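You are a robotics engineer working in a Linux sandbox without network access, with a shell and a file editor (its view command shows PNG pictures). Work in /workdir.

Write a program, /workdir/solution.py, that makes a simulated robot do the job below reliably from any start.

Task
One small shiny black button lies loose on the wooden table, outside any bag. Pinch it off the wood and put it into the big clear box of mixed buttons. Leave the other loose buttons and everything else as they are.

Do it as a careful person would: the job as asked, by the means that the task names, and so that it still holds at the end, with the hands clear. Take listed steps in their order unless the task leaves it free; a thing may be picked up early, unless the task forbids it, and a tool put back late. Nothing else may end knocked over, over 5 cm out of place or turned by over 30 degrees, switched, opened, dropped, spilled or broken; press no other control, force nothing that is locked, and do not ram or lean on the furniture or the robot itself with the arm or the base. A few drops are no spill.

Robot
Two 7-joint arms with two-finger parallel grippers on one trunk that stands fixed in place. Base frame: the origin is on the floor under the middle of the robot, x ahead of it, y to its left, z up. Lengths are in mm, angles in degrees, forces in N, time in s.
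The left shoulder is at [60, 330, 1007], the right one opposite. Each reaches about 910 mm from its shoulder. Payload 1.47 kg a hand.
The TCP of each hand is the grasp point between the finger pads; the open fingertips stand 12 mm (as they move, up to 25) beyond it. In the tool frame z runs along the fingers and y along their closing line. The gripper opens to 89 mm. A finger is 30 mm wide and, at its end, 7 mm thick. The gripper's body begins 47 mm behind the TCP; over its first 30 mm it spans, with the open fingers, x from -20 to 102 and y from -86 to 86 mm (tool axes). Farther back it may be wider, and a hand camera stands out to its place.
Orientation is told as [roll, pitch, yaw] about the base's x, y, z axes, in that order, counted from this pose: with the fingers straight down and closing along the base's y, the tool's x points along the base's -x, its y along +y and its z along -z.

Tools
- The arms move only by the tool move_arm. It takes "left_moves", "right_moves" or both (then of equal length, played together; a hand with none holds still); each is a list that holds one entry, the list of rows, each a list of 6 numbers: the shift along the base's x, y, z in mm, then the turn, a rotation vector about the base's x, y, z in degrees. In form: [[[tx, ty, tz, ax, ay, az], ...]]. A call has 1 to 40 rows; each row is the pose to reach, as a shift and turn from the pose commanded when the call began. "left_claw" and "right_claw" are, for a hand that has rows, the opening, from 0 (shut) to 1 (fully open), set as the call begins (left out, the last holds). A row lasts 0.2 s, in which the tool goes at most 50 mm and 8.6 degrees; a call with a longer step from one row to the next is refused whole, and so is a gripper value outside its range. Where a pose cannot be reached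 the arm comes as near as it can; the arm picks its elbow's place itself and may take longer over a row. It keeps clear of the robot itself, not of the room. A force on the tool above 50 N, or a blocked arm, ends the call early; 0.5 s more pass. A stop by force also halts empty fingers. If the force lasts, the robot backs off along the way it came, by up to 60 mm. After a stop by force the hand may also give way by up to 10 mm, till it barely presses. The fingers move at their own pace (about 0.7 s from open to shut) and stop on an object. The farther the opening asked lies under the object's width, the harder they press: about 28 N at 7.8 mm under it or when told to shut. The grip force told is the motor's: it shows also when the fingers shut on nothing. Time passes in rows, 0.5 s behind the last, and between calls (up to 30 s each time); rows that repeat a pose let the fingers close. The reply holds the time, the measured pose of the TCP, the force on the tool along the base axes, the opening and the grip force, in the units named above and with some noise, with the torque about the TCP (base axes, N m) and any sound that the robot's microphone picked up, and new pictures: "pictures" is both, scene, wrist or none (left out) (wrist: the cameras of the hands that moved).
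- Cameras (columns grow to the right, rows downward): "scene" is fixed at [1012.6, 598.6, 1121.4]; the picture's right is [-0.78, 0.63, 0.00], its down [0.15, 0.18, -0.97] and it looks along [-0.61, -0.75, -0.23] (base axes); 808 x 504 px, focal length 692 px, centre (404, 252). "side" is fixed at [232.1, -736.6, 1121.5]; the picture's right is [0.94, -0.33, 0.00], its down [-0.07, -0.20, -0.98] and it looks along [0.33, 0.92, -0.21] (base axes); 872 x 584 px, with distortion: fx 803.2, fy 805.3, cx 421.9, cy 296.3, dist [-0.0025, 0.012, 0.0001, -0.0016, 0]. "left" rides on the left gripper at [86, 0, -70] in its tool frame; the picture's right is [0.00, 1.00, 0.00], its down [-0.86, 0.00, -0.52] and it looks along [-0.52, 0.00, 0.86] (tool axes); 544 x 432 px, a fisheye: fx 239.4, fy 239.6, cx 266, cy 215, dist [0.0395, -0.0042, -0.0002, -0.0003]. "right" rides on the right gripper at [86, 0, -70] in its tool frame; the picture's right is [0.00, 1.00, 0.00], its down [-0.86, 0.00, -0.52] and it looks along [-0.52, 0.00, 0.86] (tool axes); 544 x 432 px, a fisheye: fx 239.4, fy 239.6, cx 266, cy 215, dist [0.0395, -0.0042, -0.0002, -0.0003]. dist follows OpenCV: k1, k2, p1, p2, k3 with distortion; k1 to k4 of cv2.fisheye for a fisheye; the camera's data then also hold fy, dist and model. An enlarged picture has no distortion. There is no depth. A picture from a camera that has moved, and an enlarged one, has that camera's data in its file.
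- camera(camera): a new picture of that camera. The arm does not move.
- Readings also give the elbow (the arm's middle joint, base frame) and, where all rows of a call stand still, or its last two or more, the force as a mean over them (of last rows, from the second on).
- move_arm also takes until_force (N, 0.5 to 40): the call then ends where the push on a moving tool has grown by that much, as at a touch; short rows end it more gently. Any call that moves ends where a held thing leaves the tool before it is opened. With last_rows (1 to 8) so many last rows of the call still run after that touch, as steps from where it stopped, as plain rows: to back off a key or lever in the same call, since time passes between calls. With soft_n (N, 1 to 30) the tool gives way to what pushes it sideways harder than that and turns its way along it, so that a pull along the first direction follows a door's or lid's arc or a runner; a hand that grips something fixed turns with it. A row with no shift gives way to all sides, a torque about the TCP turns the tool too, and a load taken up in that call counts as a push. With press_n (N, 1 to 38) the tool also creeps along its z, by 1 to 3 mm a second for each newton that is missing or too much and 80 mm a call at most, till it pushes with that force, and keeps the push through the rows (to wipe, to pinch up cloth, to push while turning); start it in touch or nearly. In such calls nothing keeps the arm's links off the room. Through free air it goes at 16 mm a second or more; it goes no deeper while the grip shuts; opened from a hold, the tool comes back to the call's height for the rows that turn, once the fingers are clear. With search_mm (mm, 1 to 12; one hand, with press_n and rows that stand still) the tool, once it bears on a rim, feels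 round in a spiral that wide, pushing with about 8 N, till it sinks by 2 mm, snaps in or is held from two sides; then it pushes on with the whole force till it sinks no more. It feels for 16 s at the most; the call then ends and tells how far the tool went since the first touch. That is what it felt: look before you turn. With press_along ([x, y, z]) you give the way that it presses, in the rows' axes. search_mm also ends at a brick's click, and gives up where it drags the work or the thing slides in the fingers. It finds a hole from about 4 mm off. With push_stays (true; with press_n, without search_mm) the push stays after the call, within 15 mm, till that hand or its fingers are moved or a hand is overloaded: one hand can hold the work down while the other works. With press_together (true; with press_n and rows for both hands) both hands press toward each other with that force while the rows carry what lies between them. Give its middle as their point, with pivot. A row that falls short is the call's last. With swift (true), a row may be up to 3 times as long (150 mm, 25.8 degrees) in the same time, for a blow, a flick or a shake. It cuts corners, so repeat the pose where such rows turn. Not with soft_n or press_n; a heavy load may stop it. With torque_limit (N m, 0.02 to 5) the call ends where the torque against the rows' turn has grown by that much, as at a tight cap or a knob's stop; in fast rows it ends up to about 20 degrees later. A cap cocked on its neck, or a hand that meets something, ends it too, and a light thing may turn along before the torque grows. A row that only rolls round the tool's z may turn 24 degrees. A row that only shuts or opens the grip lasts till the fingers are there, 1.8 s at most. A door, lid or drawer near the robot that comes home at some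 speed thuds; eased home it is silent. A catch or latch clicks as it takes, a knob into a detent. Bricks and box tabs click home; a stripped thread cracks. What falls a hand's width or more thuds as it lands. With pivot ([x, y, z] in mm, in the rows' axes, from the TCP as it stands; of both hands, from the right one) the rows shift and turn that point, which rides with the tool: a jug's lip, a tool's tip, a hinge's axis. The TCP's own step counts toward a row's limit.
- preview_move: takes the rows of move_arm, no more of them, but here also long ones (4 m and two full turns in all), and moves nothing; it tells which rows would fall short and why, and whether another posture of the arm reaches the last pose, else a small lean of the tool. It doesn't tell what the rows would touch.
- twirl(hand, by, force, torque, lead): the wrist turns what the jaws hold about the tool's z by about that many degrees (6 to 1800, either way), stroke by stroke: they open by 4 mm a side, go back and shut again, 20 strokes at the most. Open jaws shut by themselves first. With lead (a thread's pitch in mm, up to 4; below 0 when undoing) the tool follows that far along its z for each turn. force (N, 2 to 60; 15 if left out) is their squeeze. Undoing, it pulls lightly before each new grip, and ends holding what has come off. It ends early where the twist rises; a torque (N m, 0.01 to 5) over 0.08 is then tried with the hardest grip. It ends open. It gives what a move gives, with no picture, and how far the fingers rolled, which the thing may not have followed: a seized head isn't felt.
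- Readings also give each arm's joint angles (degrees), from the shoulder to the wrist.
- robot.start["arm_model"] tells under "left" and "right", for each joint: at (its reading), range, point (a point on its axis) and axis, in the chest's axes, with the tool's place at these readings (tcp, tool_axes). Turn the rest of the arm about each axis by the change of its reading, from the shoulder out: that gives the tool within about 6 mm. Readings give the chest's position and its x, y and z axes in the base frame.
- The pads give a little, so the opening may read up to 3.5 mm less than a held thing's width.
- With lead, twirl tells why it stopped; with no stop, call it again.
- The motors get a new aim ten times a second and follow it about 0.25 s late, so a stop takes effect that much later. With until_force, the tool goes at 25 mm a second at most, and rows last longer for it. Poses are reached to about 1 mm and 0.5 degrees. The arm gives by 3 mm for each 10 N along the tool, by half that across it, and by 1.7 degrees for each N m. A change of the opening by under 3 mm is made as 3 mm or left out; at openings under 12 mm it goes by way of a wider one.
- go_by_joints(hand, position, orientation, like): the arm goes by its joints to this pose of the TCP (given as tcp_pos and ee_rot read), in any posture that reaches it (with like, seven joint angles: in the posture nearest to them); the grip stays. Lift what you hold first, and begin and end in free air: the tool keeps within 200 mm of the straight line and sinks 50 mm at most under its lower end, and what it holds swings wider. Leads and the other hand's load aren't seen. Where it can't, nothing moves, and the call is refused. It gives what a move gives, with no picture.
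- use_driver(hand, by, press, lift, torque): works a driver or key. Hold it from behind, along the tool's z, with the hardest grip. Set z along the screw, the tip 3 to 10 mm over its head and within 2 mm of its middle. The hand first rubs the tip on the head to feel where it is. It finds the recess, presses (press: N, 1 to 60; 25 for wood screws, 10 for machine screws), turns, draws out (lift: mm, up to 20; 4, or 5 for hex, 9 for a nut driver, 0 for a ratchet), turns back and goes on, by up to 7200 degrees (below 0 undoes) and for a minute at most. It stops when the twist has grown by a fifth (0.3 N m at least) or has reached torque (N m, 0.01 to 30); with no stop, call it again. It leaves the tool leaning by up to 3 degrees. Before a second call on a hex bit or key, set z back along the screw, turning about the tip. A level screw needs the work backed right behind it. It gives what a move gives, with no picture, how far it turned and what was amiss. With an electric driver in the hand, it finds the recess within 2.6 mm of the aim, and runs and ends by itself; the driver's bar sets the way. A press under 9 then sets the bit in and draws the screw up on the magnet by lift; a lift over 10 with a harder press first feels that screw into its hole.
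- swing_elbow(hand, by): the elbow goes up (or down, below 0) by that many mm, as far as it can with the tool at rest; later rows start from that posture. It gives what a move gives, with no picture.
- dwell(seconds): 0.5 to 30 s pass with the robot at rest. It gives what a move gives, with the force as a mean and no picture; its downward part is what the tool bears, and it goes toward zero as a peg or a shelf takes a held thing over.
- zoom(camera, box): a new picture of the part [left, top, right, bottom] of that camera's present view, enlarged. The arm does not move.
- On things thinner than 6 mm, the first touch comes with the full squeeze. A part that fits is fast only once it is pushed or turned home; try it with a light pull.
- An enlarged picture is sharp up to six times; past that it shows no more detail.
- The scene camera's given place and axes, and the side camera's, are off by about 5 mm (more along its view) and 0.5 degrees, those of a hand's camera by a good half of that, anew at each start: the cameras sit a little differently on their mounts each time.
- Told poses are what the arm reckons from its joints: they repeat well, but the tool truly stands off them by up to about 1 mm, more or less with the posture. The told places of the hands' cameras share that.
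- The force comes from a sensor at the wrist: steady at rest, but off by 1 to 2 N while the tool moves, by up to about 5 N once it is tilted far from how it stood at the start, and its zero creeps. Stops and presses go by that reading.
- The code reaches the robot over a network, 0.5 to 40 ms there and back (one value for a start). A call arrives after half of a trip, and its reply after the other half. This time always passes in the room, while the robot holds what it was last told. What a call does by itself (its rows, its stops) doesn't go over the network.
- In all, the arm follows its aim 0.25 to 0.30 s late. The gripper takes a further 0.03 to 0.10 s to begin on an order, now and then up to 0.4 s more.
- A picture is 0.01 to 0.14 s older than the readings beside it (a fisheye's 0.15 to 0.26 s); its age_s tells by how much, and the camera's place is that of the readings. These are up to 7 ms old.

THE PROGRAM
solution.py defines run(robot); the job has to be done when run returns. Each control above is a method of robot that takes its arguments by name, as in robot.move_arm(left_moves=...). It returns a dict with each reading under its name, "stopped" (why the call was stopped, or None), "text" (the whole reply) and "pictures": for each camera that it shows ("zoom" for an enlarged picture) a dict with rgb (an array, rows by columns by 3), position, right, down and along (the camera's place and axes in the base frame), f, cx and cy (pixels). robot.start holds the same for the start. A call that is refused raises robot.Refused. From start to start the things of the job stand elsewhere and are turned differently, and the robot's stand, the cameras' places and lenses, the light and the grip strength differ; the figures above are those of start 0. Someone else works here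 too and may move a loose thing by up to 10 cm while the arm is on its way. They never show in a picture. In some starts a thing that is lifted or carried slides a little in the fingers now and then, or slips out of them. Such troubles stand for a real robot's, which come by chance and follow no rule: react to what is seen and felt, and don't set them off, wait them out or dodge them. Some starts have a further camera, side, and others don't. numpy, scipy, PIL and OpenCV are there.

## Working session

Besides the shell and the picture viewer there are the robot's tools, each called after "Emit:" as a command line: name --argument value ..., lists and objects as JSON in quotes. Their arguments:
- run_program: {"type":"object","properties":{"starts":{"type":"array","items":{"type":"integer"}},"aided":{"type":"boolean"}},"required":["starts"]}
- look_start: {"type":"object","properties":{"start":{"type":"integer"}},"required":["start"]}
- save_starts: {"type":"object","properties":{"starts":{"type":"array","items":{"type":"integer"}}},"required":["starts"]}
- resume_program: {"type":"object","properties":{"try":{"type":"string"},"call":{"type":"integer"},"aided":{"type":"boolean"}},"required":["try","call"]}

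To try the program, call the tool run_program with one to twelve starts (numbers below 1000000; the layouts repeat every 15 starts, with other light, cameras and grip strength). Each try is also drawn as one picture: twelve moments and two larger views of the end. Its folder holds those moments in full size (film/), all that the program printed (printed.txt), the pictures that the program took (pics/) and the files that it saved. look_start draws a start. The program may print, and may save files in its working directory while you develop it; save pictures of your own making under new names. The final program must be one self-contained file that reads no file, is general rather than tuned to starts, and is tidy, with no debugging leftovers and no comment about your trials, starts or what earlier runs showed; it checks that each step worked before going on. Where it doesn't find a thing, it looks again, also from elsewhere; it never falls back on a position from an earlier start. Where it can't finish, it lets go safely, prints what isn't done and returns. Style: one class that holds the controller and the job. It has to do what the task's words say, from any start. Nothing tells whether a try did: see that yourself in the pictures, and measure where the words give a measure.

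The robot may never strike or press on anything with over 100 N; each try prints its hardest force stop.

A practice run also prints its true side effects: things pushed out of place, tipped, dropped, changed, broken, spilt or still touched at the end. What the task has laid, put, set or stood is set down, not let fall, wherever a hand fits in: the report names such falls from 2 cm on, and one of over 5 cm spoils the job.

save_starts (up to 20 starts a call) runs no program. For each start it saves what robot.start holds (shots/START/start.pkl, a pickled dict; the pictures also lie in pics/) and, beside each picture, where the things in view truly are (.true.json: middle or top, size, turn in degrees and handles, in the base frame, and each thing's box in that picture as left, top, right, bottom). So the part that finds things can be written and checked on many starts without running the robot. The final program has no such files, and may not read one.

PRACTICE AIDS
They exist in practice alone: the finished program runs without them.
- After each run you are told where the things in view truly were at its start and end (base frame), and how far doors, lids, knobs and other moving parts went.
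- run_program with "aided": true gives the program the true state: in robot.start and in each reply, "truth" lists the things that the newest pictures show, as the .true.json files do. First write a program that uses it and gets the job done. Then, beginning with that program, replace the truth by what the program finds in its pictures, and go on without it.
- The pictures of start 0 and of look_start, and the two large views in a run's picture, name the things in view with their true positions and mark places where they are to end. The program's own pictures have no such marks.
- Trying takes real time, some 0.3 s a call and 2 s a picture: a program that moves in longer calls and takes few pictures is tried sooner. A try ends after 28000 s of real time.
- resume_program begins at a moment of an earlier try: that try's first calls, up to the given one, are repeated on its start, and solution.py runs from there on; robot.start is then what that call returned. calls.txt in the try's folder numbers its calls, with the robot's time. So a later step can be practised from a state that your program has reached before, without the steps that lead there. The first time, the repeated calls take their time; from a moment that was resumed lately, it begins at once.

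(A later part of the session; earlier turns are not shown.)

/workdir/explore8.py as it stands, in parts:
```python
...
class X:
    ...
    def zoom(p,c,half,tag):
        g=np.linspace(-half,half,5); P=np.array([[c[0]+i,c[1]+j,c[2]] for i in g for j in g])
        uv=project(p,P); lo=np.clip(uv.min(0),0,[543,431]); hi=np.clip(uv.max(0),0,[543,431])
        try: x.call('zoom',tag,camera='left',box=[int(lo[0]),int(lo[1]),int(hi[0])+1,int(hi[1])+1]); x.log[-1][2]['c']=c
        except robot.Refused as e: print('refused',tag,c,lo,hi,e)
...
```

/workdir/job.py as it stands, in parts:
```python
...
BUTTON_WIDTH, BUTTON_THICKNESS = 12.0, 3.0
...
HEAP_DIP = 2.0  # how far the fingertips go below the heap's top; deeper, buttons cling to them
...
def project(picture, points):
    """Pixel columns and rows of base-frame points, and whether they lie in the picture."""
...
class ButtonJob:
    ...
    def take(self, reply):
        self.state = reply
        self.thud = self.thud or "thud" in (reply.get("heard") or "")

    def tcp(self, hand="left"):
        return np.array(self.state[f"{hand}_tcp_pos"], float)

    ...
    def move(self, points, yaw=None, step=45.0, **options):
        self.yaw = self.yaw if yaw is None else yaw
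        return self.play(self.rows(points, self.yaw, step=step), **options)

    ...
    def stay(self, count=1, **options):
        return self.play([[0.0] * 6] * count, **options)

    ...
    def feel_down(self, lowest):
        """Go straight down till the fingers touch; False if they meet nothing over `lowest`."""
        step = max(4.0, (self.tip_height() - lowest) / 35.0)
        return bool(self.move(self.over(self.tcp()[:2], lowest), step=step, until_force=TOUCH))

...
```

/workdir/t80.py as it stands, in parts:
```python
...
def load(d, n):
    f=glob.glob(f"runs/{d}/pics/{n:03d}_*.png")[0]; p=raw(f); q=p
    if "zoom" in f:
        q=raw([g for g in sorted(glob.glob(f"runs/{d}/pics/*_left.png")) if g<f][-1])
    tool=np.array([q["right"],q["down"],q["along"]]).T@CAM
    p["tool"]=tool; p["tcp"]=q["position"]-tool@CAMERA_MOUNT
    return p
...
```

```bash
cd /workdir; cat > t90.py <<'E'
import numpy as np, cv2, glob
rows=[]
for d in sorted(glob.glob("runs/107_start*")):
    h=np.load(d+"/heap.npy").astype(np.float32)
    b=np.array([cv2.GaussianBlur(x,(0,0),2) for x in h])
    ch=np.abs(np.diff(b,axis=0)).max(axis=-1)
    m=np.clip(np.dstack(ch)*3,0,255)
    rows.append(np.hstack([h[0][...,::-1],m]).astype(np.uint8))
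im=np.vstack(rows); cv2.imwrite("v/m.png",cv2.resize(im,None,fx=.72,fy=.72,interpolation=cv2.INTER_AREA))
E
python3 t90.py
```

```text
(no output)
```

View /workdir/v/m.png

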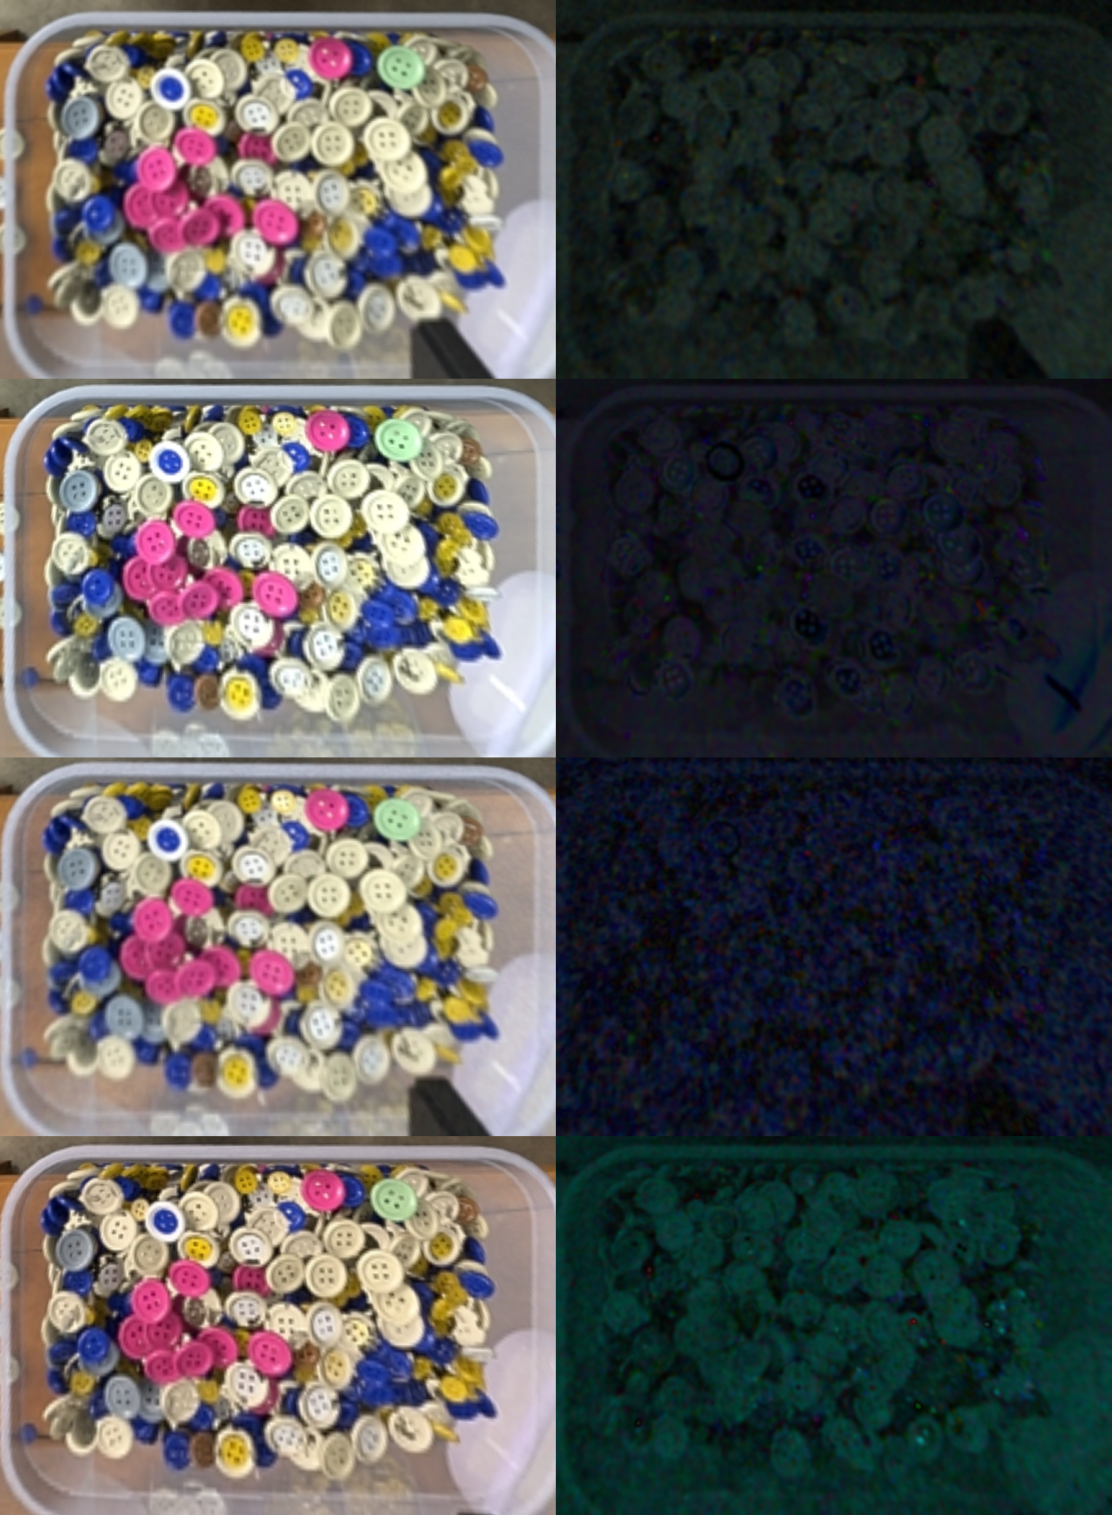

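```bash
cd /workdir; cat > exp35.py <<'E'


def run(robot):
    import time
    j = ButtonJob(robot); j.yaw = 45.0; j.table_z = j.seen_z = 740.0; j.heap_top = 71.0; ims = []
    def shot(tag):
        p = robot.camera(camera="right")["pictures"]["right"]
        c = np.array([692.0, -69.0, 803.0]); pts = c + np.array([[a, b, d] for a in (-45, 45) for b in (-45, 45) for d in (-10, 10)])
        u, v, _ = project(p, pts); h = max(np.ptp(u), np.ptp(v)) / 2
        r = robot.zoom(camera="right", box=[int(u.mean() - h), int(v.mean() - h), int(u.mean() + h), int(v.mean() + h)])
        b = [[int(v) for v in x["centre"]] for x in r.get("truth", []) if x["name"] == "small button" and x["size"][0] == 12.0]
        im = cv2.resize(r["pictures"]["zoom"]["rgb"][..., ::-1], (400, 400), interpolation=cv2.INTER_AREA).copy()
        cv2.putText(im, f"{tag} {j.state.get('time_s')} {b[:1]}", (2, 16), 0, .55, (0, 255, 255), 2); ims.append(im)
    shot("above")
    j.feel_down(j.heap_top - HEAP_DIP); shot("down"); print(j.tcp())
    j.move(j.tcp() + [0.0, 0.0, BUTTON_THICKNESS + 1.0], opening=BUTTON_WIDTH + 5.0); shot("open")
    j.stay(opening=BUTTON_WIDTH / 2); shot("lid")
    for k in range(8):
        j.take(robot.dwell(seconds=0.5)); shot("")
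    cv2.imwrite("film_a.png", np.vstack([np.hstack(ims[i:i + 4]) for i in range(0, 12, 4)]))
    j.move([j.tcp() + [0, 0, 80], [300.0, 620.0, 1150.0]], 150.0)
E
cat job.py exp35.py > solution.py
```

```text
(no output)
```

Emit:
resume_program --try "104_start299" --call 27 --aided true

```text
start 299: the program ran to its end; ended at 59 s after 36 calls; force stops 0; side effects: none; picture: runs/108_start299/film.png
truly, at the start (base frame, mm): small button middle [421.0, 186.0, 741.0], turned -65.0 degrees; button box middle [722.0, -70.0, 779.0], turned -44.0 degrees; baseball cap middle [577.0, 317.0, 768.0]; zip bag middle [581.0, 124.0, 740.0]; large button middle [625.0, 71.0, 742.0], turned 12.0 degrees; large button middle [608.0, 44.0, 742.0], turned 52.0 degrees; large button middle [652.0, 87.0, 742.0], turned -28.0 degrees
truly, at the end (base frame, mm): small button middle [694.0, -66.0, 795.0], turned -93.0 degrees; button box middle [722.0, -70.0, 779.0], turned -44.0 degrees
[691.9 -68.  837.1]
```

View /workdir/runs/108_start299/film_a.png

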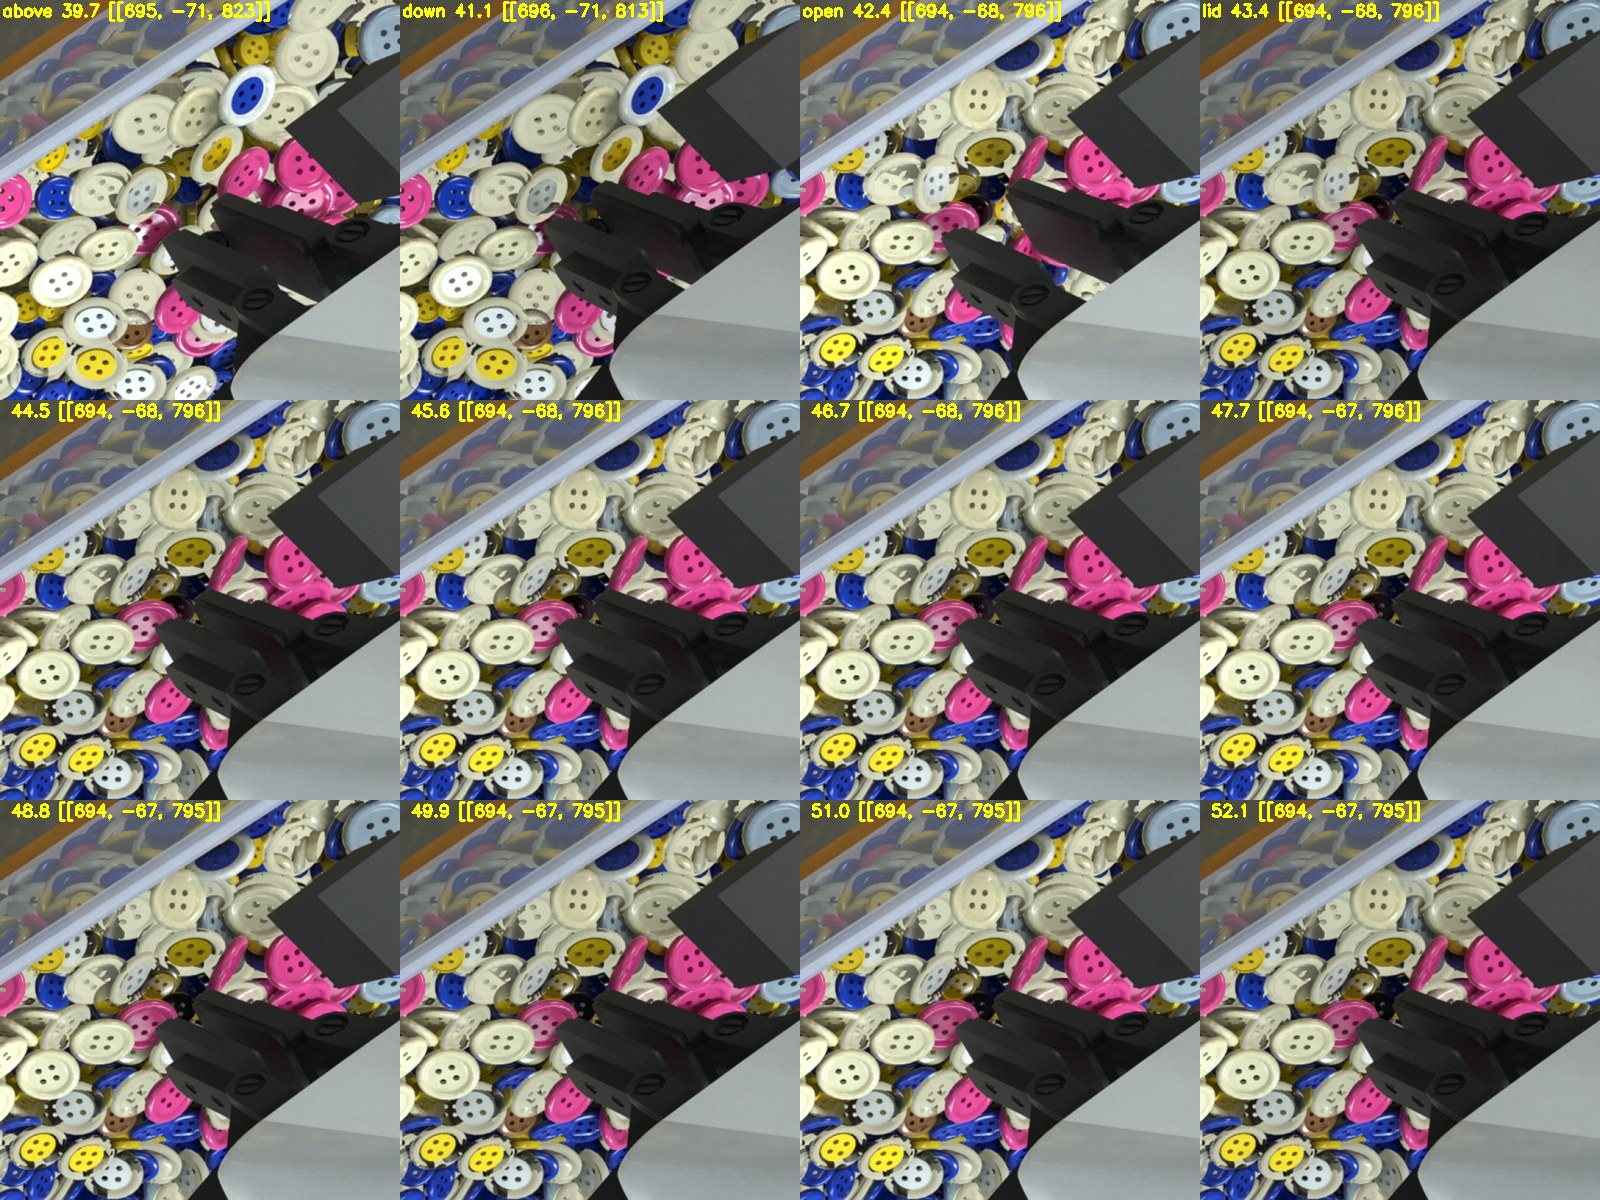

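```bash
cd /workdir; for f in exph.py exp1[3-9].py exp2[0-7].py; do echo "== $f $(wc -l < $f)"; grep -n -i -E "heap|LANDING|set_down|dwell" $f | cut -c1-170 | head -7; done
```

```text
== exph.py 47
26:        for height in self.heap_top + np.arange(6.0, -25.0, -3.0):
37:                self.feel_down(self.heap_top + HEAP_GAP); self.track = []; self.note(); self.let_go(); self.note(); break
== exp13.py 53
28:            if spot is not None: self.landing = np.array(spot, float) + np.random.default_rng().uniform(-4, 4, 2)
32:        self.feel_down(self.heap_top + tamp)
33:        if gap != tamp: self.move(self.over(self.tcp()[:2], self.heap_top + gap))
34:        if hold: self.take(self.robot.dwell(seconds=hold))
38:        for _ in range(T): self.take(self.robot.dwell(seconds=0.5))
== exp14.py 36
== exp15.py 45
== exp16.py 15
15:    for _ in range(6): j.take(robot.dwell(seconds=5)); j.stay()
== exp17.py 37
11:    def lower_to_heap(self):
14:        touched = self.feel_down(self.heap_top - dip)
17:        if hold: self.take(self.robot.dwell(seconds=hold))
25:        while self.state["time_s"] < self.rec[i][0] + WATCH: self.take(self.robot.dwell(seconds=0.5))
== exp18.py 36
9:    def lower_to_heap(self):
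12:        touched = self.feel_down(self.heap_top - dip)
24:        while self.state["time_s"] < self.rec[i][0] + WATCH: self.take(self.robot.dwell(seconds=0.5))
== exp19.py 34
9:    def set_down(self):
10:        r = ButtonJob.set_down(self)
18:            for _ in range(5): self.take(self.robot.dwell(seconds=3.5))
20:                p = self.enlarge(self.look(), self.box[0] + LANDING, 70.0, self.table_z + 60)
== exp20.py 25
11:        for _ in range(30): self.take(self.robot.dwell(seconds=1.5))
== exp21.py 25
17:            self.film(); self.take(self.robot.dwell(seconds=2.5))
== exp22.py 10
8:        pair.append(j.enlarge(p, j.box[0], 70.0, j.table_z + j.heap_top))
9:    pickle.dump((pair, j.box, j.seen_z, j.heap_top), open("w.pkl", "wb"))
== exp23.py 75
30:        global LANDING
32:        LANDING = self.spot - 30.0 * tool_plane(self.yaw)[:, 0] - self.box[0]
34:    def set_down(self):
48:        self.move(self.over(place, self.heap_top + 6.0), step=15.0)
60:        for _ in range(30): self.take(self.robot.dwell(seconds=1.5))
== exp24.py 13
5:        global LANDING
6:        LANDING = turn(self.box[1]) @ (-59, -8) - 30.0 * tool_plane(self.yaw)[:, 0]
== exp25.py 38
== exp26.py 43
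== exp27.py 46
```

```bash
cd /workdir; cat exp13.py; echo; cat exp17.py; echo; sed -n 25,75p exp23.py; ls -d runs/0[3-7]* | awk -F_ '{print $1}' | uniq -c | awk '{printf "%s:%s ", $2, $1}' | sed 's/runs\///g'
```

```text
import pickle
class Y(ButtonJob):
    def take(self, reply):
        ButtonJob.take(self, reply)
        b = [t for t in reply.get("truth") or [] if t["name"] == "small button" and t["size"][0] == 12.0]
        if b and reply.get("time_s"):
            b = b * 2
            self.rec.append((reply["time_s"], *b[0]["centre"], b[0]["tilt"], *b[1]["centre"], b[1]["tilt"]))
    def true_pinch(self, k):
        self.look_from(LOOKOUTS[0][1]); self.look(); self.stay()
        place = np.array(self.rec[-1][1 + 4 * k:3 + 4 * k]); self.last_place = place
        if self.outside_box(place) < -12 or self.rec[-1][3 + 4 * k] < 730 or self.rec[-1][3 + 4 * k] > 748: return None
        pic = self.enlarge(self.look(), place, 70.0, self.table_z)
        if pic is None: return None
        yaw, offset = self.plan_pinch({"place": place, "picture": pic, "on_edge": False, "axis": np.zeros(2)})
        if k:
            self.travel(self.over(place - tool_plane(yaw) @ [offset, 0.0], HOVER), yaw); self.feel_down(-20)
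            if self.tip_height() > 4: self.missed_yaws.append(yaw); return False
        elif not self.straddle(place, yaw, offset): self.missed_yaws.append(yaw); return False
        self.squeeze()
        if self.holding() and self.opening() > 8: return True
        self.missed_yaws.append(yaw); return False
    def one(self, k, spot, tamp, gap, hold=10.0, T=30):
        self.missed_yaws = []
        for _ in range(4 if k == 0 else 3):
            r = self.true_pinch(k)
            if r is None: return "none"
            if spot is not None: self.landing = np.array(spot, float) + np.random.default_rng().uniform(-4, 4, 2)
            if r and self.carry(): break
            self.let_go()
        else: return "nopinch"
        self.feel_down(self.heap_top + tamp)
        if gap != tamp: self.move(self.over(self.tcp()[:2], self.heap_top + gap))
        if hold: self.take(self.robot.dwell(seconds=hold))
        i = len(self.rec) - 1; late = "" if self.holding() else " late slip"
        self.let_go(); self.travel([*LOOKOUTS[0][1][:2], LOOK_Z], 45.0)
        n = len(self.rec) - i
        for _ in range(T): self.take(self.robot.dwell(seconds=0.5))
        R = np.array(self.rec[i:]); P = R[:, 1 + 4 * k:4 + 4 * k]; tilt = R[:, 4 + 4 * k]
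        d = np.linalg.norm(np.diff(P, axis=0), axis=1); dt = np.abs(np.diff(tilt))
        s = "".join("!" if v > 40 else "X" if v >= 9.5 else str(int(round(v))) if v > 1.5 else "," if v > 0 or t > 1 else "." for v, t in zip(d, dt))
        L = np.c_[(P[:, :2] - self.box[0]) @ turn(self.box[1]), P[:, 2] - 740]
        self.marks.append((k, i, len(self.rec)))
        import re; s = re.sub(r"[.,]{4,}", lambda m: f"({len(m[0])}:{m[0].count(',')})", s)
        return f"{s} " + ">".join(",".join(f"{v:.0f}" for v in L[j]) for j in (0, -1)) + f" {min(tilt[-1], 180 - tilt[-1]):.0f}d" + late + (" GONE" if len(R) < n + T else "")
    def go(self, variants):
        self.rec, self.marks = [], []; self.get_ready(); self.survey()
        try:
            for k, v in enumerate(variants):
                print(self.one(k, *v))
        finally:
            pickle.dump((self.rec, self.marks, self.box), open("y.pkl", "wb"))
        self.rise(); self.move([300.0, 620.0, 1150.0], 150.0)



import pickle
class W(ButtonJob):
    def take(self, reply):
        ButtonJob.take(self, reply)
        b = [t for t in reply.get("truth") or [] if t["name"] == "small button" and t["size"][0] == 12.0]
        if b and reply.get("time_s"): self.rec.append((reply["time_s"], *b[0]["centre"], b[0]["tilt"]))
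    def view(self):
        p = self.look(); return p
    def lower_to_heap(self):
        dip, lift, hold = self.var
        a = self.view()
        touched = self.feel_down(self.heap_top - dip)
        self.t_touch = self.state["time_s"]
        if lift: self.move(self.tcp() + [0.0, 0.0, lift])
        if hold: self.take(self.robot.dwell(seconds=hold))
        b = self.view()
        g = square_grid(self.tcp()[:2], 50.0, 0.7)
        ag = np.array([likeness([a, b], g, self.table_z + z)[0] for z in (45, 52, 59, 66)]).max(0)
        self.note += f" ncc={np.median(ag[ag != 0]):.2f} h={self.tip_height():.0f}" + (" FORCE" if touched else "") + ("" if self.holding() else " lateslip")
    def table_is_clear(self):
        i = len(self.rec) - 3
        self.look_from(self.lookouts[1])
        while self.state["time_s"] < self.rec[i][0] + WATCH: self.take(self.robot.dwell(seconds=0.5))
        R = np.array(self.rec[i:]); d = np.linalg.norm(np.diff(R[:, 1:4], axis=0), axis=1); t = R[1:, 0] - R[0, 0]
        L = np.c_[(R[:, 1:3] - self.box[0]) @ turn(self.box[1]), R[:, 3] - 740]
        self.note += " " + ">".join(",".join(f"{v:.0f}" for v in L[j]) for j in (0, -1)) + " | " + " ".join(f"{a:.0f}s:{b:.0f}" for a, b in zip(t, d) if b >= 2.5) + (" THUD" if self.thud else "")
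        pickle.dump((self.var, self.note, R, self.box), open("w.pkl", "wb"))
        return True
def run(robot):
    j = W(robot); j.rec = []; j.var = VARIANTS[np.random.default_rng().integers(len(VARIANTS))]; j.note = f"{j.var}"
    try:
        j.get_ready(); j.survey(); j.put_button_in_box()
    except RuntimeError as e: j.note += str(e); j.back_out()
    print(j.note)
    j.move([300.0, 620.0, 1150.0], 150.0)

        if b and reply.get("time_s"): self.rec.append((reply["time_s"], *b[0]["centre"], b[0]["tilt"]))
    def straddle(self, place, yaw, offset):
        self.offset = offset
        return ButtonJob.straddle(self, place, yaw, offset)
    def carry(self):
        global LANDING
        self.spot = turn(self.box[1]) @ SPOTS[self.var][:2] + self.box[0]
        LANDING = self.spot - 30.0 * tool_plane(self.yaw)[:, 0] - self.box[0]
        return ButtonJob.carry(self)
    def set_down(self):
        h = SPOTS[self.var][2]
        p = self.enlarge(self.look(), self.spot, 32.0, self.seen_z + h)
        p["position"] = p["position"] - p["tool"] @ self.camera_error
        g = square_grid(self.spot, 30.0, 0.5)
        im = top_view(p, g, self.table_z + h)[0]
        o, m = roundness(im, 0.5)
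        sc = (o - 0.3 * m) * (np.linalg.norm(g - self.spot, axis=-1) < 12.0)
        target = g[peak(sc)]
        im = im.astype(np.uint8); cv2.circle(im, tuple(int(v) for v in peak(sc)[::-1]), 21, (0, 255, 0), 1); self.ims.append(im)
        place = target
        for _ in range(6):
            tool = Rotation.from_rotvec(lean(place)).as_matrix() @ Rotation.from_euler("z", self.yaw, degrees=True).as_matrix() @ TOOL_DOWN
            place = target - (tool @ [self.offset, 0.0, TIP])[:2]
        self.move(self.over(place, self.heap_top + 6.0), step=15.0)
        if not self.holding(): return False
        self.feel_down(h + 1.0)
        if not self.holding(): return False
        self.stay()
        self.i = len(self.rec) - 1; self.target = target
        self.note += f" lean={np.degrees(np.linalg.norm(lean(place))):.0f}"
        self.move(self.tcp() + [0.0, 0.0, BUTTON_THICKNESS + 1.0], opening=BUTTON_WIDTH + 5.0)
        return True
    def table_is_clear(self):
        if self.i is None: self.note += " slip"; return True
        self.look_from(self.lookouts[1])
        for _ in range(30): self.take(self.robot.dwell(seconds=1.5))
        p = self.enlarge(self.look(), self.spot, 40.0, self.seen_z + 60)
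        self.ims.append(top_view(p, square_grid(self.spot, 30.0, 0.5), self.seen_z + 60)[0].astype(np.uint8))
        R = np.array(self.rec[self.i:]); d = np.linalg.norm(np.diff(R[:, 1:4], axis=0), axis=1); t = R[1:, 0] - R[0, 0]
        L = np.c_[(R[:, 1:3] - self.target), R[:, 3] - 740, np.minimum(R[:, 4], 180 - R[:, 4])]
        self.note += " " + " > ".join(",".join(f"{v:.0f}" for v in L[j]) for j in (0, 1, -1)) + " | " + " ".join(f"{a:.0f}s:{b:.0f}" for a, b in zip(t, d) if b >= 2.5)
        pickle.dump((self.note, R, self.box, self.ims), open("w.pkl", "wb"))
        return True
def run(robot):
    j = W(robot); j.rec = []; j.i = None; j.ims = []; j.note = j.var = VARIANTS[np.random.default_rng().integers(len(VARIANTS))]
    try:
        j.get_ready(); j.survey(); j.put_button_in_box()
    except RuntimeError as e: j.note += str(e); j.back_out()
    print(j.note[:300])
    j.move([300.0, 620.0, 1150.0], 150.0)
VARIANTS = list(SPOTS)
030:1 031:1 032:2 033:2 034:12 035:1 036:1 037:2 038:3 039:8 040:12 041:4 042:4 043:6 044:6 045:1 046:1 047:12 048:12 049:12 050:12 051:12 052:12 053:12 054:12 055:1 056:4 057:3 058:4 059:12 060:12 061:12 062:1 063:1 064:12 065:1 066:1 067:1 068:1 069:1 070:1 071:1 072:12 073:12 074:12 075:1 076:1 077:1 078:1 079:1 
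```

```bash
cd /workdir; for r in 047 048 049 050 051 052 053 054; do echo "== $r: $(tail -4 runs/${r}_start*/solution.py 2>/dev/null | tail -4 | tr '\n' ' ' | cut -c1-260)"; for d in runs/${r}_start*; do head -2 $d/printed.txt | cut -c1-90 | tr '\n' '|'; echo; done; done 2>&1 | cut -c1-270
```

```text
== 047: 
Done: the black button is in the box.|at 10,13 z 72>59 d 14,0,0,1 t=5.1|
Done: the black button is in the box.|at 11,15 z 75>59 d 13,1,1,1 t=5.1|
Not done: the black button is not in the box, since it could not be pinched where it lies.|carry:NO(h=84 w=0.0 out=-26) pinch:NO(h=78 w=24.0 out=13) pinch:NO(h=6 w=24.0 out=20) pinc|
Done: the black button is in the box.|at 7,10 z 68>56 d 17,1,1,1 t=5.8|
Done: the black button is in the box.|carry:NO(h=73 w=0.0 out=49) at 5,12 z 80>59 d 21,1,1,1 t=5.8|
Not done: the black button is not in the box, since it could not be pinched where it lies.|table_is_clear:NO(h=273 w=23.9 out=107) pinch:NO(h=4 w=23.9 out=17) pinch:NO(h=6 w=23.9 ou|
Done: the black button is in the box.|at 9,20 z 78>55 d 22,0,1,1 t=6.2|
Done: the black button is in the box.|at -32,-23 z 68>53 d 14,1,1,0 t=5.8|
Done: the black button is in the box.|carry:NO(h=38 w=0.0 out=103) at 7,15 z 72>57 d 16,1,1,0 t=5.9|
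Done: the black button is in the box.|at 9,8 z 77>57 d 19,1,0,1 t=6.3|
Done: the black button is in the box.|at 5,11 z 71>59 d 12,0,1,0 t=5.6|
Done: the black button is in the box.|at 9,1 z 73>57 d 18,4,0,0 t=5.8|
== 048: 
nopinch|nopinch|
X(32:13) -23,-26,68>-27,-24,52 23d|nopinch|
X(4:1)2,2,,X4(21:6) -19,-25,76>-33,-16,54 58d|X2,,2(29:9) 20,-12,80>34,-11,53 63d|
X(32:8) -19,-14,70>-25,-17,51 25d|X2(15:3)!(15:15) 22,-17,74>-16,-61,52 27d|
X(32:12) -18,-23,73>-14,-22,51 17d|nopinch|
X(32:3) -22,-24,74>-15,-26,42 65d|nopinch|
none|nopinch|
X(32:2) -17,-24,73>-15,-22,53 16d|nopinch|
X(32:3) -20,-24,68>-28,-19,52 23d|nopinch|
X(32:13) -18,-20,74>-29,-21,52 22d|nopinch|
X(32:5) -25,-19,66>-26,-17,52 5d|X,.6(17:8)2(12:3) 15,-20,67>12,-26,52 54d|
none|X(33:5) 15,-19,69>19,-23,56 28d|
== 049: 
X(62:24) -20,-21,75>-22,-22,54 28d|
X!XXX(8:6)54(48:1) -19,-22,71>71,67,16 47d|
X(62:2) -17,-20,73>-16,-24,53 46d|
2(62:4) -22,-25,55>-22,-23,54 41d late slip|
X(62:11) -12,-18,75>-32,-24,56 72d|
X(62:6) -22,-26,68>-25,-26,55 64d|
X,3(60:21) -29,-24,70>-37,-28,44 42d|
(63:10) -24,-37,57>-25,-38,56 43d late slip|
X4(14:9)2(46:1) -14,-22,71>-20,-24,51 22d|
X33(21:8)82(37:23) -15,-22,68>-15,-24,54 35d|
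none|
none|
== 050: 
Done: the black button is in the box.|carry:NO(h=81 w=0.0 out=-60) at -105,-21 z 39>39 d 0,1,1,0,0,0 t=12.3|
Done: the black button is in the box.|carry:NO(h=83 w=0.0 out=-25) at -22,-22 z 70>55 d 14,0,1,0,0,0 t=11.4|
Done: the black button is in the box.|at -17,-19 z 71>56 d 20,1,0,0,0,0 t=11.6|
Done: the black button is in the box.|carry:NO(h=85 w=0.0 out=24) at -21,-15 z 65>53 d 13,0,0,0,0,0 t=11.6|
Done: the black button is in the box.|at -14,-29 z 49>48 d 1,0,0,0,0,0 t=12.1|
Done: the black button is in the box.|carry:NO(h=79 w=0.0 out=-68) at -27,-21 z 49>48 d 1,1,1,0,0,0 t=12.4|
Done: the black button is in the box.|at -17,-19 z 72>56 d 16,0,0,0,1,0 t=12.3|
Done: the black button is in the box.|at 13,-38 z 62>61 d 0,1,0,0,1,0 t=12.5|
Done: the black button is in the box.|at -35,-16 z 54>53 d 0,0,1,1,0,0 t=11.8|
Done: the black button is in the box.|at -17,-19 z 70>54 d 16,0,0,0,0,0 t=11.9|
Done: the black button is in the box.|at -22,-22 z 68>54 d 16,1,1,0,1,0 t=12.2|
Done: the black button is in the box.|carry:NO(h=8 w=0.0 out=173) at -24,-10 z 63>52 d 12,0,0,1,1,0 t=11.7|
== 051: 
Done: the black button is in the box.|
Done: the black button is in the box.|
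Done: the black button is in the box.|
Done: the black button is in the box.|
Done: the black button is in the box.|
Done: the black button is in the box.|
Done: the black button is in the box.|
Done: the black button is in the box.|
Done: the black button is in the box.|
Done: the black button is in the box.|
Done: the black button is in the box.|
Done: the black button is in the box.|
== 052: 
Done: the black button is in the box.|at -17,-19 z 72>53 d 18,0,1,0,1,0 t=11.8|
Done: the black button is in the box.|at -58,-15 z 54>51 d 4,4,2,1,1,0 t=11.8|
Done: the black button is in the box.|at -17,-15 z 72>53 d 19,0,0,0,0,0 t=11.9|
Done: the black button is in the box.|at -22,-22 z 69>56 d 15,1,1,0,1,1 t=12.2|
Done: the black button is in the box.|at -29,-19 z 52>52 d 0,1,0,0,1,0 t=12.3|
Done: the black button is in the box.|at -17,-21 z 71>51 d 15,0,3,1,2,0 t=12.5|
Done: the black button is in the box.|at -22,-22 z 68>55 d 13,1,1,0,1,1 t=12.3|
Done: the black button is in the box.|at -12,-28 z 54>54 d 0,0,0,0,1,1 t=12.1|
Done: the black button is in the box.|carry:NO(h=42 w=0.0 out=76) at -10,-19 z 57>57 d 0,0,1,0,1,0 t=11.6|
Done: the black button is in the box.|at -18,-20 z 70>54 d 15,0,1,0,0,0 t=12.4|
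Done: the black button is in the box.|at -19,-22 z 70>51 d 18,0,0,0,2,1 t=12.5|
Done: the black button is in the box.|at -19,-22 z 70>55 d 15,0,1,0,0,0 t=11.8|
== 053: 
Done: the black button is in the box.|at -18,-22 z 69>55 d 14,2,0,0,0,0 t=12.0|
Done: the black button is in the box.|at -22,-23 z 65>53 d 11,0,0,0,1,0 t=11.6|
Done: the black button is in the box.|at -14,-27 z 38>38 d 0,0,0,0,1,0 t=11.7|
Done: the black button is in the box.|at -18,-19 z 69>54 d 18,0,0,1,2,0 t=12.0|
Done: the black button is in the box.|carry:NO(h=45 w=0.0 out=65) carry:NO(h=80 w=0.0 out=-72) at -80,-17 z 43>41 d 1,1,2,1,1,0 |
Done: the black button is in the box.|at -7,-12 z 50>50 d 1,0,0,0,0,0 t=12.4|
Done: the black button is in the box.|at -22,-20 z 69>54 d 15,1,1,0,1,1 t=11.4|
Done: the black button is in the box.|at -24,-20 z 69>53 d 15,2,2,0,1,0 t=11.3|
Done: the black button is in the box.|at -18,-20 z 71>53 d 17,0,0,1,0,0 t=12.6|
Done: the black button is in the box.|at -26,-28 z 57>56 d 1,1,1,1,1,1 t=11.7|
Done: the black button is in the box.|carry:NO(h=85 w=0.0 out=-7) at -16,-21 z 74>54 d 20,1,0,0,0,0,0 t=17.2|
Done: the black button is in the box.|at -19,-21 z 54>54 d 0,0,0,0,0,0 t=11.5|
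== 054: 
Done: the black button is in the box.|
Done: the black button is in the box.|
Not done: the black button is not in the box, since it could not be pinched where it lies.|
Done: the black button is in the box.|
Done: the black button is in the box.|
Done: the black button is in the box.|
Done: the black button is in the box.|
Done: the black button is in the box.|
Done: the black button is in the box.|
Done: the black button is in the box.|
Done: the black button is in the box.|
Done: the black button is in the box.|
```

```bash
cd /workdir; for r in 059 060 061 064 072 073 074; do echo "== $r"; for d in runs/${r}_start*; do head -1 $d/printed.txt | cut -c1-150; done; done 2>&1 | grep -v "^Done" | cut -c1-150 | head -90; sed -n 1,24p exp23.py | grep -n SPOTS
```

```text
== 059
== 060
== 061
Not set down: the black button slipped out over the box. It is nowhere on the table, so it should lie in the box.
== 064
(12, 6, 10) ncc=0.36 h=62 lateslip -12,-17,61>-5,-18,55 | 1s:13
(12, 6, 10) ncc=0.93 h=65 -18,-22,70>-16,-21,53 | 1s:15
(12, 6, 10) ncc=0.47 h=62 -18,-22,67>-28,-14,53 | 1s:17
(12, 6, 10) ncc=0.94 h=65 -19,-22,68>-27,-20,52 | 1s:17
(12, 6, 10) ncc=0.54 h=62 -18,-20,67>-44,-24,52 | 1s:17 13s:11 19s:6
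(12, 6, 10) ncc=0.42 h=62 -22,-20,64>-24,-19,52 | 1s:12
(12, 6, 10) ncc=0.35 h=59 -22,-20,60>-39,-22,47 | 1s:17
(12, 6, 10) ncc=0.90 h=64 -17,-22,68>-15,-19,55 | 1s:13
(12, 6, 10) ncc=0.48 h=63 -22,-22,64>-26,-24,53 | 1s:11
(12, 6, 10) -77,6,47>-70,5,40 | 9s:3
(12, 6, 10) ncc=0.44 h=65 lateslip -31,-23,54>-32,-22,53 | 
(12, 6, 10) ncc=0.95 h=66 -22,-19,67>-30,-2,52 | 1s:13 8s:3 51s:23
== 072
(2, 17, 10) ncc=0.42 h=72 FORCE lateslip -28,-20,52>-29,-21,51 | 
(2, 17, 10) ncc=0.95 h=69 -22,-21,71>-27,-21,53 | 1s:15
(2, 17, 10) -89,-72,49>-93,-69,45 | 13s:8 14s:3 47s:3
(2, 17, 10) ncc=0.96 h=68 -23,-19,69>-27,-21,53 | 1s:14
(2, 17, 10) ncc=0.95 h=68 -17,-21,73>-16,-22,53 | 1s:18
(2, 17, 10) ncc=0.96 h=68 -17,-21,73>-26,-24,52 | 1s:18
(2, 17, 10) ncc=0.95 h=65 -19,-22,69>-27,-23,53 | 1s:18
(2, 17, 10) ncc=0.95 h=68 -17,-19,73>-38,-14,54 | 1s:19 7s:15 29s:23 30s:25
(2, 17, 10) ncc=0.97 h=69 -22,-21,71>-25,-24,52 | 1s:17
(2, 17, 10) ncc=0.95 h=68 -23,-22,70>-26,-22,54 | 1s:16
(2, 17, 10) ncc=0.91 h=66 -17,-21,71>-28,-17,52 | 1s:17
(2, 17, 10) ncc=0.96 h=70 -22,-21,72>-19,-19,52 | 1s:18
== 073
Not done: the black button is not set down in the box, since it was heard to fall and was not found again.
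== 074
 n=61 -17,-12,74>-144,106,1 | 1s:22 22s:38 43s:175
 n=13 -22,-20,71>-15,-29,41 | 1s:15 11s:8 13s:6 21s:4 33s:8 37s:2
 n=61 -22,-24,72>-22,-26,42 | 1s:16 11s:14
 n=61 -18,-22,69>-17,-24,51 | 1s:14 12s:4
 n=61 -22,-19,73>-27,-19,52 | 2s:22 12s:2
 n=65 -48,-21,50>-46,-23,48 | 18s:2
 n=61 -23,-19,71>-17,-25,50 | 1s:17 12s:8
 n=61 -18,-20,74>-26,-19,54 | 1s:18 12s:8
 n=61 -19,-19,71>-29,-15,54 | 1s:17 12s:4 13s:4
 n=65 -54,-20,46>-58,-24,42 | 10s:4
 n=61 -18,-22,70>-26,-18,53 | 1s:13 11s:4 43s:5
 n=61 -22,-19,67>-31,-19,52 | 1s:16
20:SPOTS = {"cream": (25, -24, 67), "pinkA": (-3, 13, 69), "pinkB": (-40, -21, 63), "pinkC": (-59, -8, 59)}
```

```bash
cd /workdir; ls runs/*/*.pkl | sed 's/runs\///; s/_start[0-9]*\//:/' | uniq -c | awk '{printf "%s(%s) ", $2, $1}'; echo; cat > t91.py <<'E'
import pickle, glob, numpy as np
tracks=[]
for f in sorted(glob.glob("runs/*/y.pkl")):
    try: rec,marks,box=pickle.load(open(f,"rb"))
    except Exception as e: continue
    for k,i,j in marks:
        R=np.array(rec[i:j]); tracks.append((f,np.c_[R[:,0],R[:,1+4*k:4+4*k]]))
for f in sorted(glob.glob("runs/*/w.pkl")):
    d=pickle.load(open(f,"rb"))
    R=[x for x in d if isinstance(x,np.ndarray) and x.ndim==2 and x.shape[1]==5]
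    if R: tracks.append((f,R[0][:,:4]))
for f in sorted(glob.glob("runs/*/log.pkl")):
    try: log=pickle.load(open(f,"rb"))
    except Exception as e: continue
    tr=[(t,o["time_s"],[x["centre"] for x in o["truth"] if x["name"]=="small button" and x["size"][0]==12.0]) for t,n,k,o in log if n in("move_arm","dwell") and o.get("truth")]
    idx=[i for i,(t,s,c) in enumerate(tr) if "carry" in t or "lower" in t]
    if not idx: continue
    R=np.array([[s,*c[0]] for t,s,c in tr[max(idx):] if c])
    if len(R)>2 and R[0,3]>775: tracks.append((f,R))
pickle.dump(tracks,open("tracks.pkl","wb"))
E
python3 t91.py; cat > t92.py <<'E'
import pickle, numpy as np
T=pickle.load(open("tracks.pkl","rb")); print(len(T))
bins=[0,3,6,9,12,16,22,30,45,70]; expo=np.zeros(len(bins)-1); ev=[]
for f,R in T:
    d=np.linalg.norm(np.diff(R[:,1:],axis=0),axis=1)
    low=np.nonzero(R[:,3]<801)[0]
    if not len(low): continue
    i=low[0]; t=R[:,0]-R[max(i-1,0),0]
    for b in range(len(expo)): expo[b]+=max(0,min(t[-1],bins[b+1])-max(bins[b],t[i]))
    last=-9
    for k in range(i,len(d)):
        if d[k]>=12:
            if t[k+1]-last>4: ev.append([(t[k]+t[k+1])/2,d[k],f[5:19]])
            else: ev[-1][1]+=d[k]
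            last=t[k+1]
for b in range(len(expo)):
    e=[x for x in ev if bins[b]<=x[0]<bins[b+1]]
    print(bins[b],bins[b+1],int(expo[b]),len(e),f"{100*len(e)/max(expo[b],1):.2f}%/s",[(int(x[1]),x[2][:3]) for x in e])
E
python3 t92.py
```

```text
002:log.pkl(1) 003:log.pkl(1) 004:log.pkl(6) 008:log.pkl(8) 009:log.pkl(2) 010:log.pkl(4) 011:log.pkl(6) 012:log.pkl(6) 013:log.pkl(8) 014:log.pkl(8) 015:log.pkl(8) 016:log.pkl(1) 017:log.pkl(1) 018:log.pkl(5) 021:pairs.pkl(2) 023:log.pkl(6) 026:log.pkl(6) 027:log.pkl(6) 028:log.pkl(12) 029:seq.pkl(1) 030:seq.pkl(1) 034:log.pkl(12) 037:nf1.pkl(1) 038:nf5.pkl(1) 039:log.pkl(8) 041:pairs.pkl(4) 042:x.pkl(4) 043:y.pkl(6) 044:y.pkl(6) 045:top.pkl(1) 048:y.pkl(12) 049:y.pkl(12) 052:log.pkl(12) 053:log.pkl(12) 059:log.pkl(12) 064:w.pkl(12) 072:w.pkl(12) 074:w.pkl(12) 080:w.pkl(12) 081:w.pkl(8) 082:w.pkl(6) 083:w.pkl(9) 
231
0 3 356 7 1.96%/s [(70, '044'), (15, '044'), (43, '049'), (17, '064'), (23, '013'), (21, '013'), (85, '016')]
3 6 654 6 0.92%/s [(14, '004'), (20, '008'), (14, '009'), (24, '014'), (92, '014'), (47, '034')]
6 9 673 12 1.78%/s [(15, '072'), (14, '074'), (35, '008'), (16, '011'), (14, '012'), (15, '012'), (12, '013'), (13, '014'), (47, '014'), (421, '023'), (396, '028'), (59, '034')]
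9 12 662 1 0.15%/s [(76, '043')]
12 16 860 8 0.93%/s [(19, '048'), (25, '010'), (23, '013'), (15, '015'), (581, '023'), (74, '023'), (1316, '028'), (29, '034')]
16 22 1145 8 0.70%/s [(54, '048'), (38, '074'), (35, '083'), (14, '014'), (20, '014'), (41, '034'), (49, '039'), (39, '059')]
22 30 1243 3 0.24%/s [(48, '072'), (16, '012'), (141, '039')]
30 45 1690 2 0.12%/s [(174, '074'), (32, '028')]
45 70 1815 7 0.39%/s [(23, '064'), (15, '080'), (66, '080'), (15, '083'), (20, '028'), (32, '028'), (141, '039')]
```

```bash
cd /workdir; python3 - <<'E'
from t80 import *
import json
print([ (f.split('/')[-1], load("104_start298",int(f.split('/')[-1][:3]))["tcp"].round().tolist()) for f in sorted(glob.glob("runs/104_start298/pics/*left.png"))[3:8]])
E
cat > exp36.py <<'E'


def run(robot):
    j = ButtonJob(robot); j.yaw = j.state["left_ee_rot"][2]; j.table_z = j.seen_z = 740.0; j.heap_top = 71.0; ims = []
    def shot(tag):
        r = robot.zoom(camera="left", box=[206, 195, 326, 315])
        b = [[int(v) for v in x["centre"]] for x in r.get("truth", []) if x["name"] == "small button" and x["size"][0] == 12.0]
        im = cv2.resize(r["pictures"]["zoom"]["rgb"][..., ::-1], (330, 330), interpolation=cv2.INTER_AREA).copy()
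        cv2.putText(im, f"{tag} {j.state.get('time_s')} {b[:1]}", (2, 16), 0, .5, (0, 255, 255), 2); ims.append(im)
    shot("down"); print(j.tcp())
    j.move(j.tcp() + [0.0, 0.0, BUTTON_THICKNESS + 1.0], opening=BUTTON_WIDTH + 5.0); shot("open")
    j.stay(opening=BUTTON_WIDTH / 2); shot("lid")
    for k in range(5):
        j.take(robot.dwell(seconds=2.0)); shot("")
    cv2.imwrite("film_a.png", np.vstack([np.hstack(ims[i:i + 4]) for i in range(0, 8, 4)]))
    j.move([j.tcp() + [0, 0, 80], [300.0, 620.0, 1150.0]], 150.0)
E
cat > exp37.py <<'E'


def run(robot):
    r = robot.zoom(camera="left", box=[206, 195, 326, 315]); print(robot.start["left_tcp_pos"])
    cv2.imwrite("film_a.png", cv2.resize(r["pictures"]["zoom"]["rgb"][..., ::-1], (330, 330), interpolation=cv2.INTER_AREA))
E
cat job.py exp37.py > solution.py
```

```text
[('012_left.png', [529.0, 150.0, 1041.0]), ('016_left.png', [459.0, 231.0, 876.0]), ('022_left.png', [397.0, 171.0, 766.0]), ('027_left.png', [400.0, 170.0, 766.0]), ('051_left.png', [529.0, 150.0, 1041.0])]
```

Emit:
resume_program --try "104_start298" --call 33 --aided true

```text
start 298: the program ran to its end; ended at 44 s after 1 calls; force stops 0; side effects: button black is still touched; picture: runs/109_start298/film.png
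truly, at the start (base frame, mm): small button middle [401.0, 169.0, 741.0], turned -130.0 degrees; button box middle [687.0, -106.0, 779.0], turned -44.0 degrees; baseball cap middle [542.0, 281.0, 768.0]; zip bag middle [546.0, 89.0, 740.0]; large button middle [573.0, 8.0, 742.0], turned 52.0 degrees; large button middle [590.0, 36.0, 742.0], turned 12.0 degrees; large button middle [616.0, 51.0, 742.0], turned -28.0 degrees
truly, at the end (base frame, mm): small button middle [648.0, -103.0, 807.0], turned -131.0 degrees; button box middle [687.0, -106.0, 779.0], turned -44.0 degrees; large button middle [573.0, 8.0, 742.0], turned 52.0 degrees; large button middle [743.0, 4.0, 742.0], turned 110.0 degrees; large button middle [590.0, 36.0, 742.0], turned 12.0 degrees; large button middle [616.0, 51.0, 742.0], turned -28.0 degrees; small button middle [656.0, 73.0, 741.0], turned 79.0 degrees; bag of large cream buttons middle [787.0, 48.0, 753.0], turned -45.0 degrees; zip bag middle [685.0, 98.0, 741.0]; bag of small yellow buttons middle [843.0, 3.0, 752.0], turned -45.0 degrees; zip bag middle [741.0, 88.0, 743.0]; zip bag middle [546.0, 89.0, 740.0]; bag of small yellow buttons middle [857.0, -56.0, 749.0], turned -45.0 degrees; bag of blue buttons middle [841.0, 33.0, 748.0], turned -45.0 degrees; bag of blue buttons middle [804.0, 81.0, 746.0], turned -45.0 degrees; new zip bag middle [885.0, -160.0, 745.0]
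[646.5, -101.1, 831.5]
```

Emit:
resume_program --try "104_start298" --call 34 --aided true

```text
start 298: the program ran to its end; ended at 45 s after 1 calls; force stops 0; side effects: none; picture: runs/110_start298/film.png
truly, at the start (base frame, mm): small button middle [401.0, 169.0, 741.0], turned -130.0 degrees; button box middle [687.0, -106.0, 779.0], turned -44.0 degrees; baseball cap middle [542.0, 281.0, 768.0]; zip bag middle [546.0, 89.0, 740.0]; large button middle [573.0, 8.0, 742.0], turned 52.0 degrees; large button middle [590.0, 36.0, 742.0], turned 12.0 degrees; large button middle [616.0, 51.0, 742.0], turned -28.0 degrees
truly, at the end (base frame, mm): small button middle [650.0, -98.0, 794.0], turned -152.0 degrees; button box middle [687.0, -106.0, 779.0], turned -44.0 degrees; large button middle [573.0, 8.0, 742.0], turned 52.0 degrees; large button middle [743.0, 4.0, 742.0], turned 110.0 degrees; large button middle [590.0, 36.0, 742.0], turned 12.0 degrees; large button middle [616.0, 51.0, 742.0], turned -28.0 degrees; small button middle [656.0, 73.0, 741.0], turned 79.0 degrees; bag of large cream buttons middle [787.0, 48.0, 753.0], turned -45.0 degrees; zip bag middle [685.0, 98.0, 741.0]; bag of small yellow buttons middle [843.0, 3.0, 752.0], turned -45.0 degrees; zip bag middle [741.0, 88.0, 743.0]; bag of small yellow buttons middle [857.0, -56.0, 749.0], turned -45.0 degrees; zip bag middle [546.0, 89.0, 740.0]; bag of blue buttons middle [841.0, 33.0, 748.0], turned -45.0 degrees; bag of blue buttons middle [804.0, 81.0, 746.0], turned -45.0 degrees; new zip bag middle [885.0, -160.0, 745.0]
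[646.5, -101.1, 835.4]
```

Emit:
resume_program --try "104_start298" --call 35 --aided true

```text
start 298: the program ran to its end; ended at 46 s after 1 calls; force stops 0; side effects: none; picture: runs/111_start298/film.png
truly, at the start (base frame, mm): small button middle [401.0, 169.0, 741.0], turned -130.0 degrees; button box middle [687.0, -106.0, 779.0], turned -44.0 degrees; baseball cap middle [542.0, 281.0, 768.0]; zip bag middle [546.0, 89.0, 740.0]; large button middle [573.0, 8.0, 742.0], turned 52.0 degrees; large button middle [590.0, 36.0, 742.0], turned 12.0 degrees; large button middle [616.0, 51.0, 742.0], turned -28.0 degrees
truly, at the end (base frame, mm): small button middle [650.0, -99.0, 794.0], turned -150.0 degrees; button box middle [687.0, -106.0, 779.0], turned -44.0 degrees; large button middle [573.0, 8.0, 742.0], turned 52.0 degrees; large button middle [743.0, 4.0, 742.0], turned 110.0 degrees; large button middle [590.0, 36.0, 742.0], turned 12.0 degrees; large button middle [616.0, 51.0, 742.0], turned -28.0 degrees; small button middle [656.0, 73.0, 741.0], turned 79.0 degrees; bag of large cream buttons middle [787.0, 48.0, 753.0], turned -45.0 degrees; zip bag middle [685.0, 98.0, 741.0]; bag of small yellow buttons middle [843.0, 3.0, 752.0], turned -45.0 degrees; zip bag middle [741.0, 88.0, 743.0]; bag of small yellow buttons middle [857.0, -56.0, 749.0], turned -45.0 degrees; zip bag middle [546.0, 89.0, 740.0]; bag of blue buttons middle [841.0, 33.0, 748.0], turned -45.0 degrees; bag of blue buttons middle [804.0, 81.0, 746.0], turned -45.0 degrees; new zip bag middle [885.0, -160.0, 745.0]
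[646.5, -101.2, 835.5]
```

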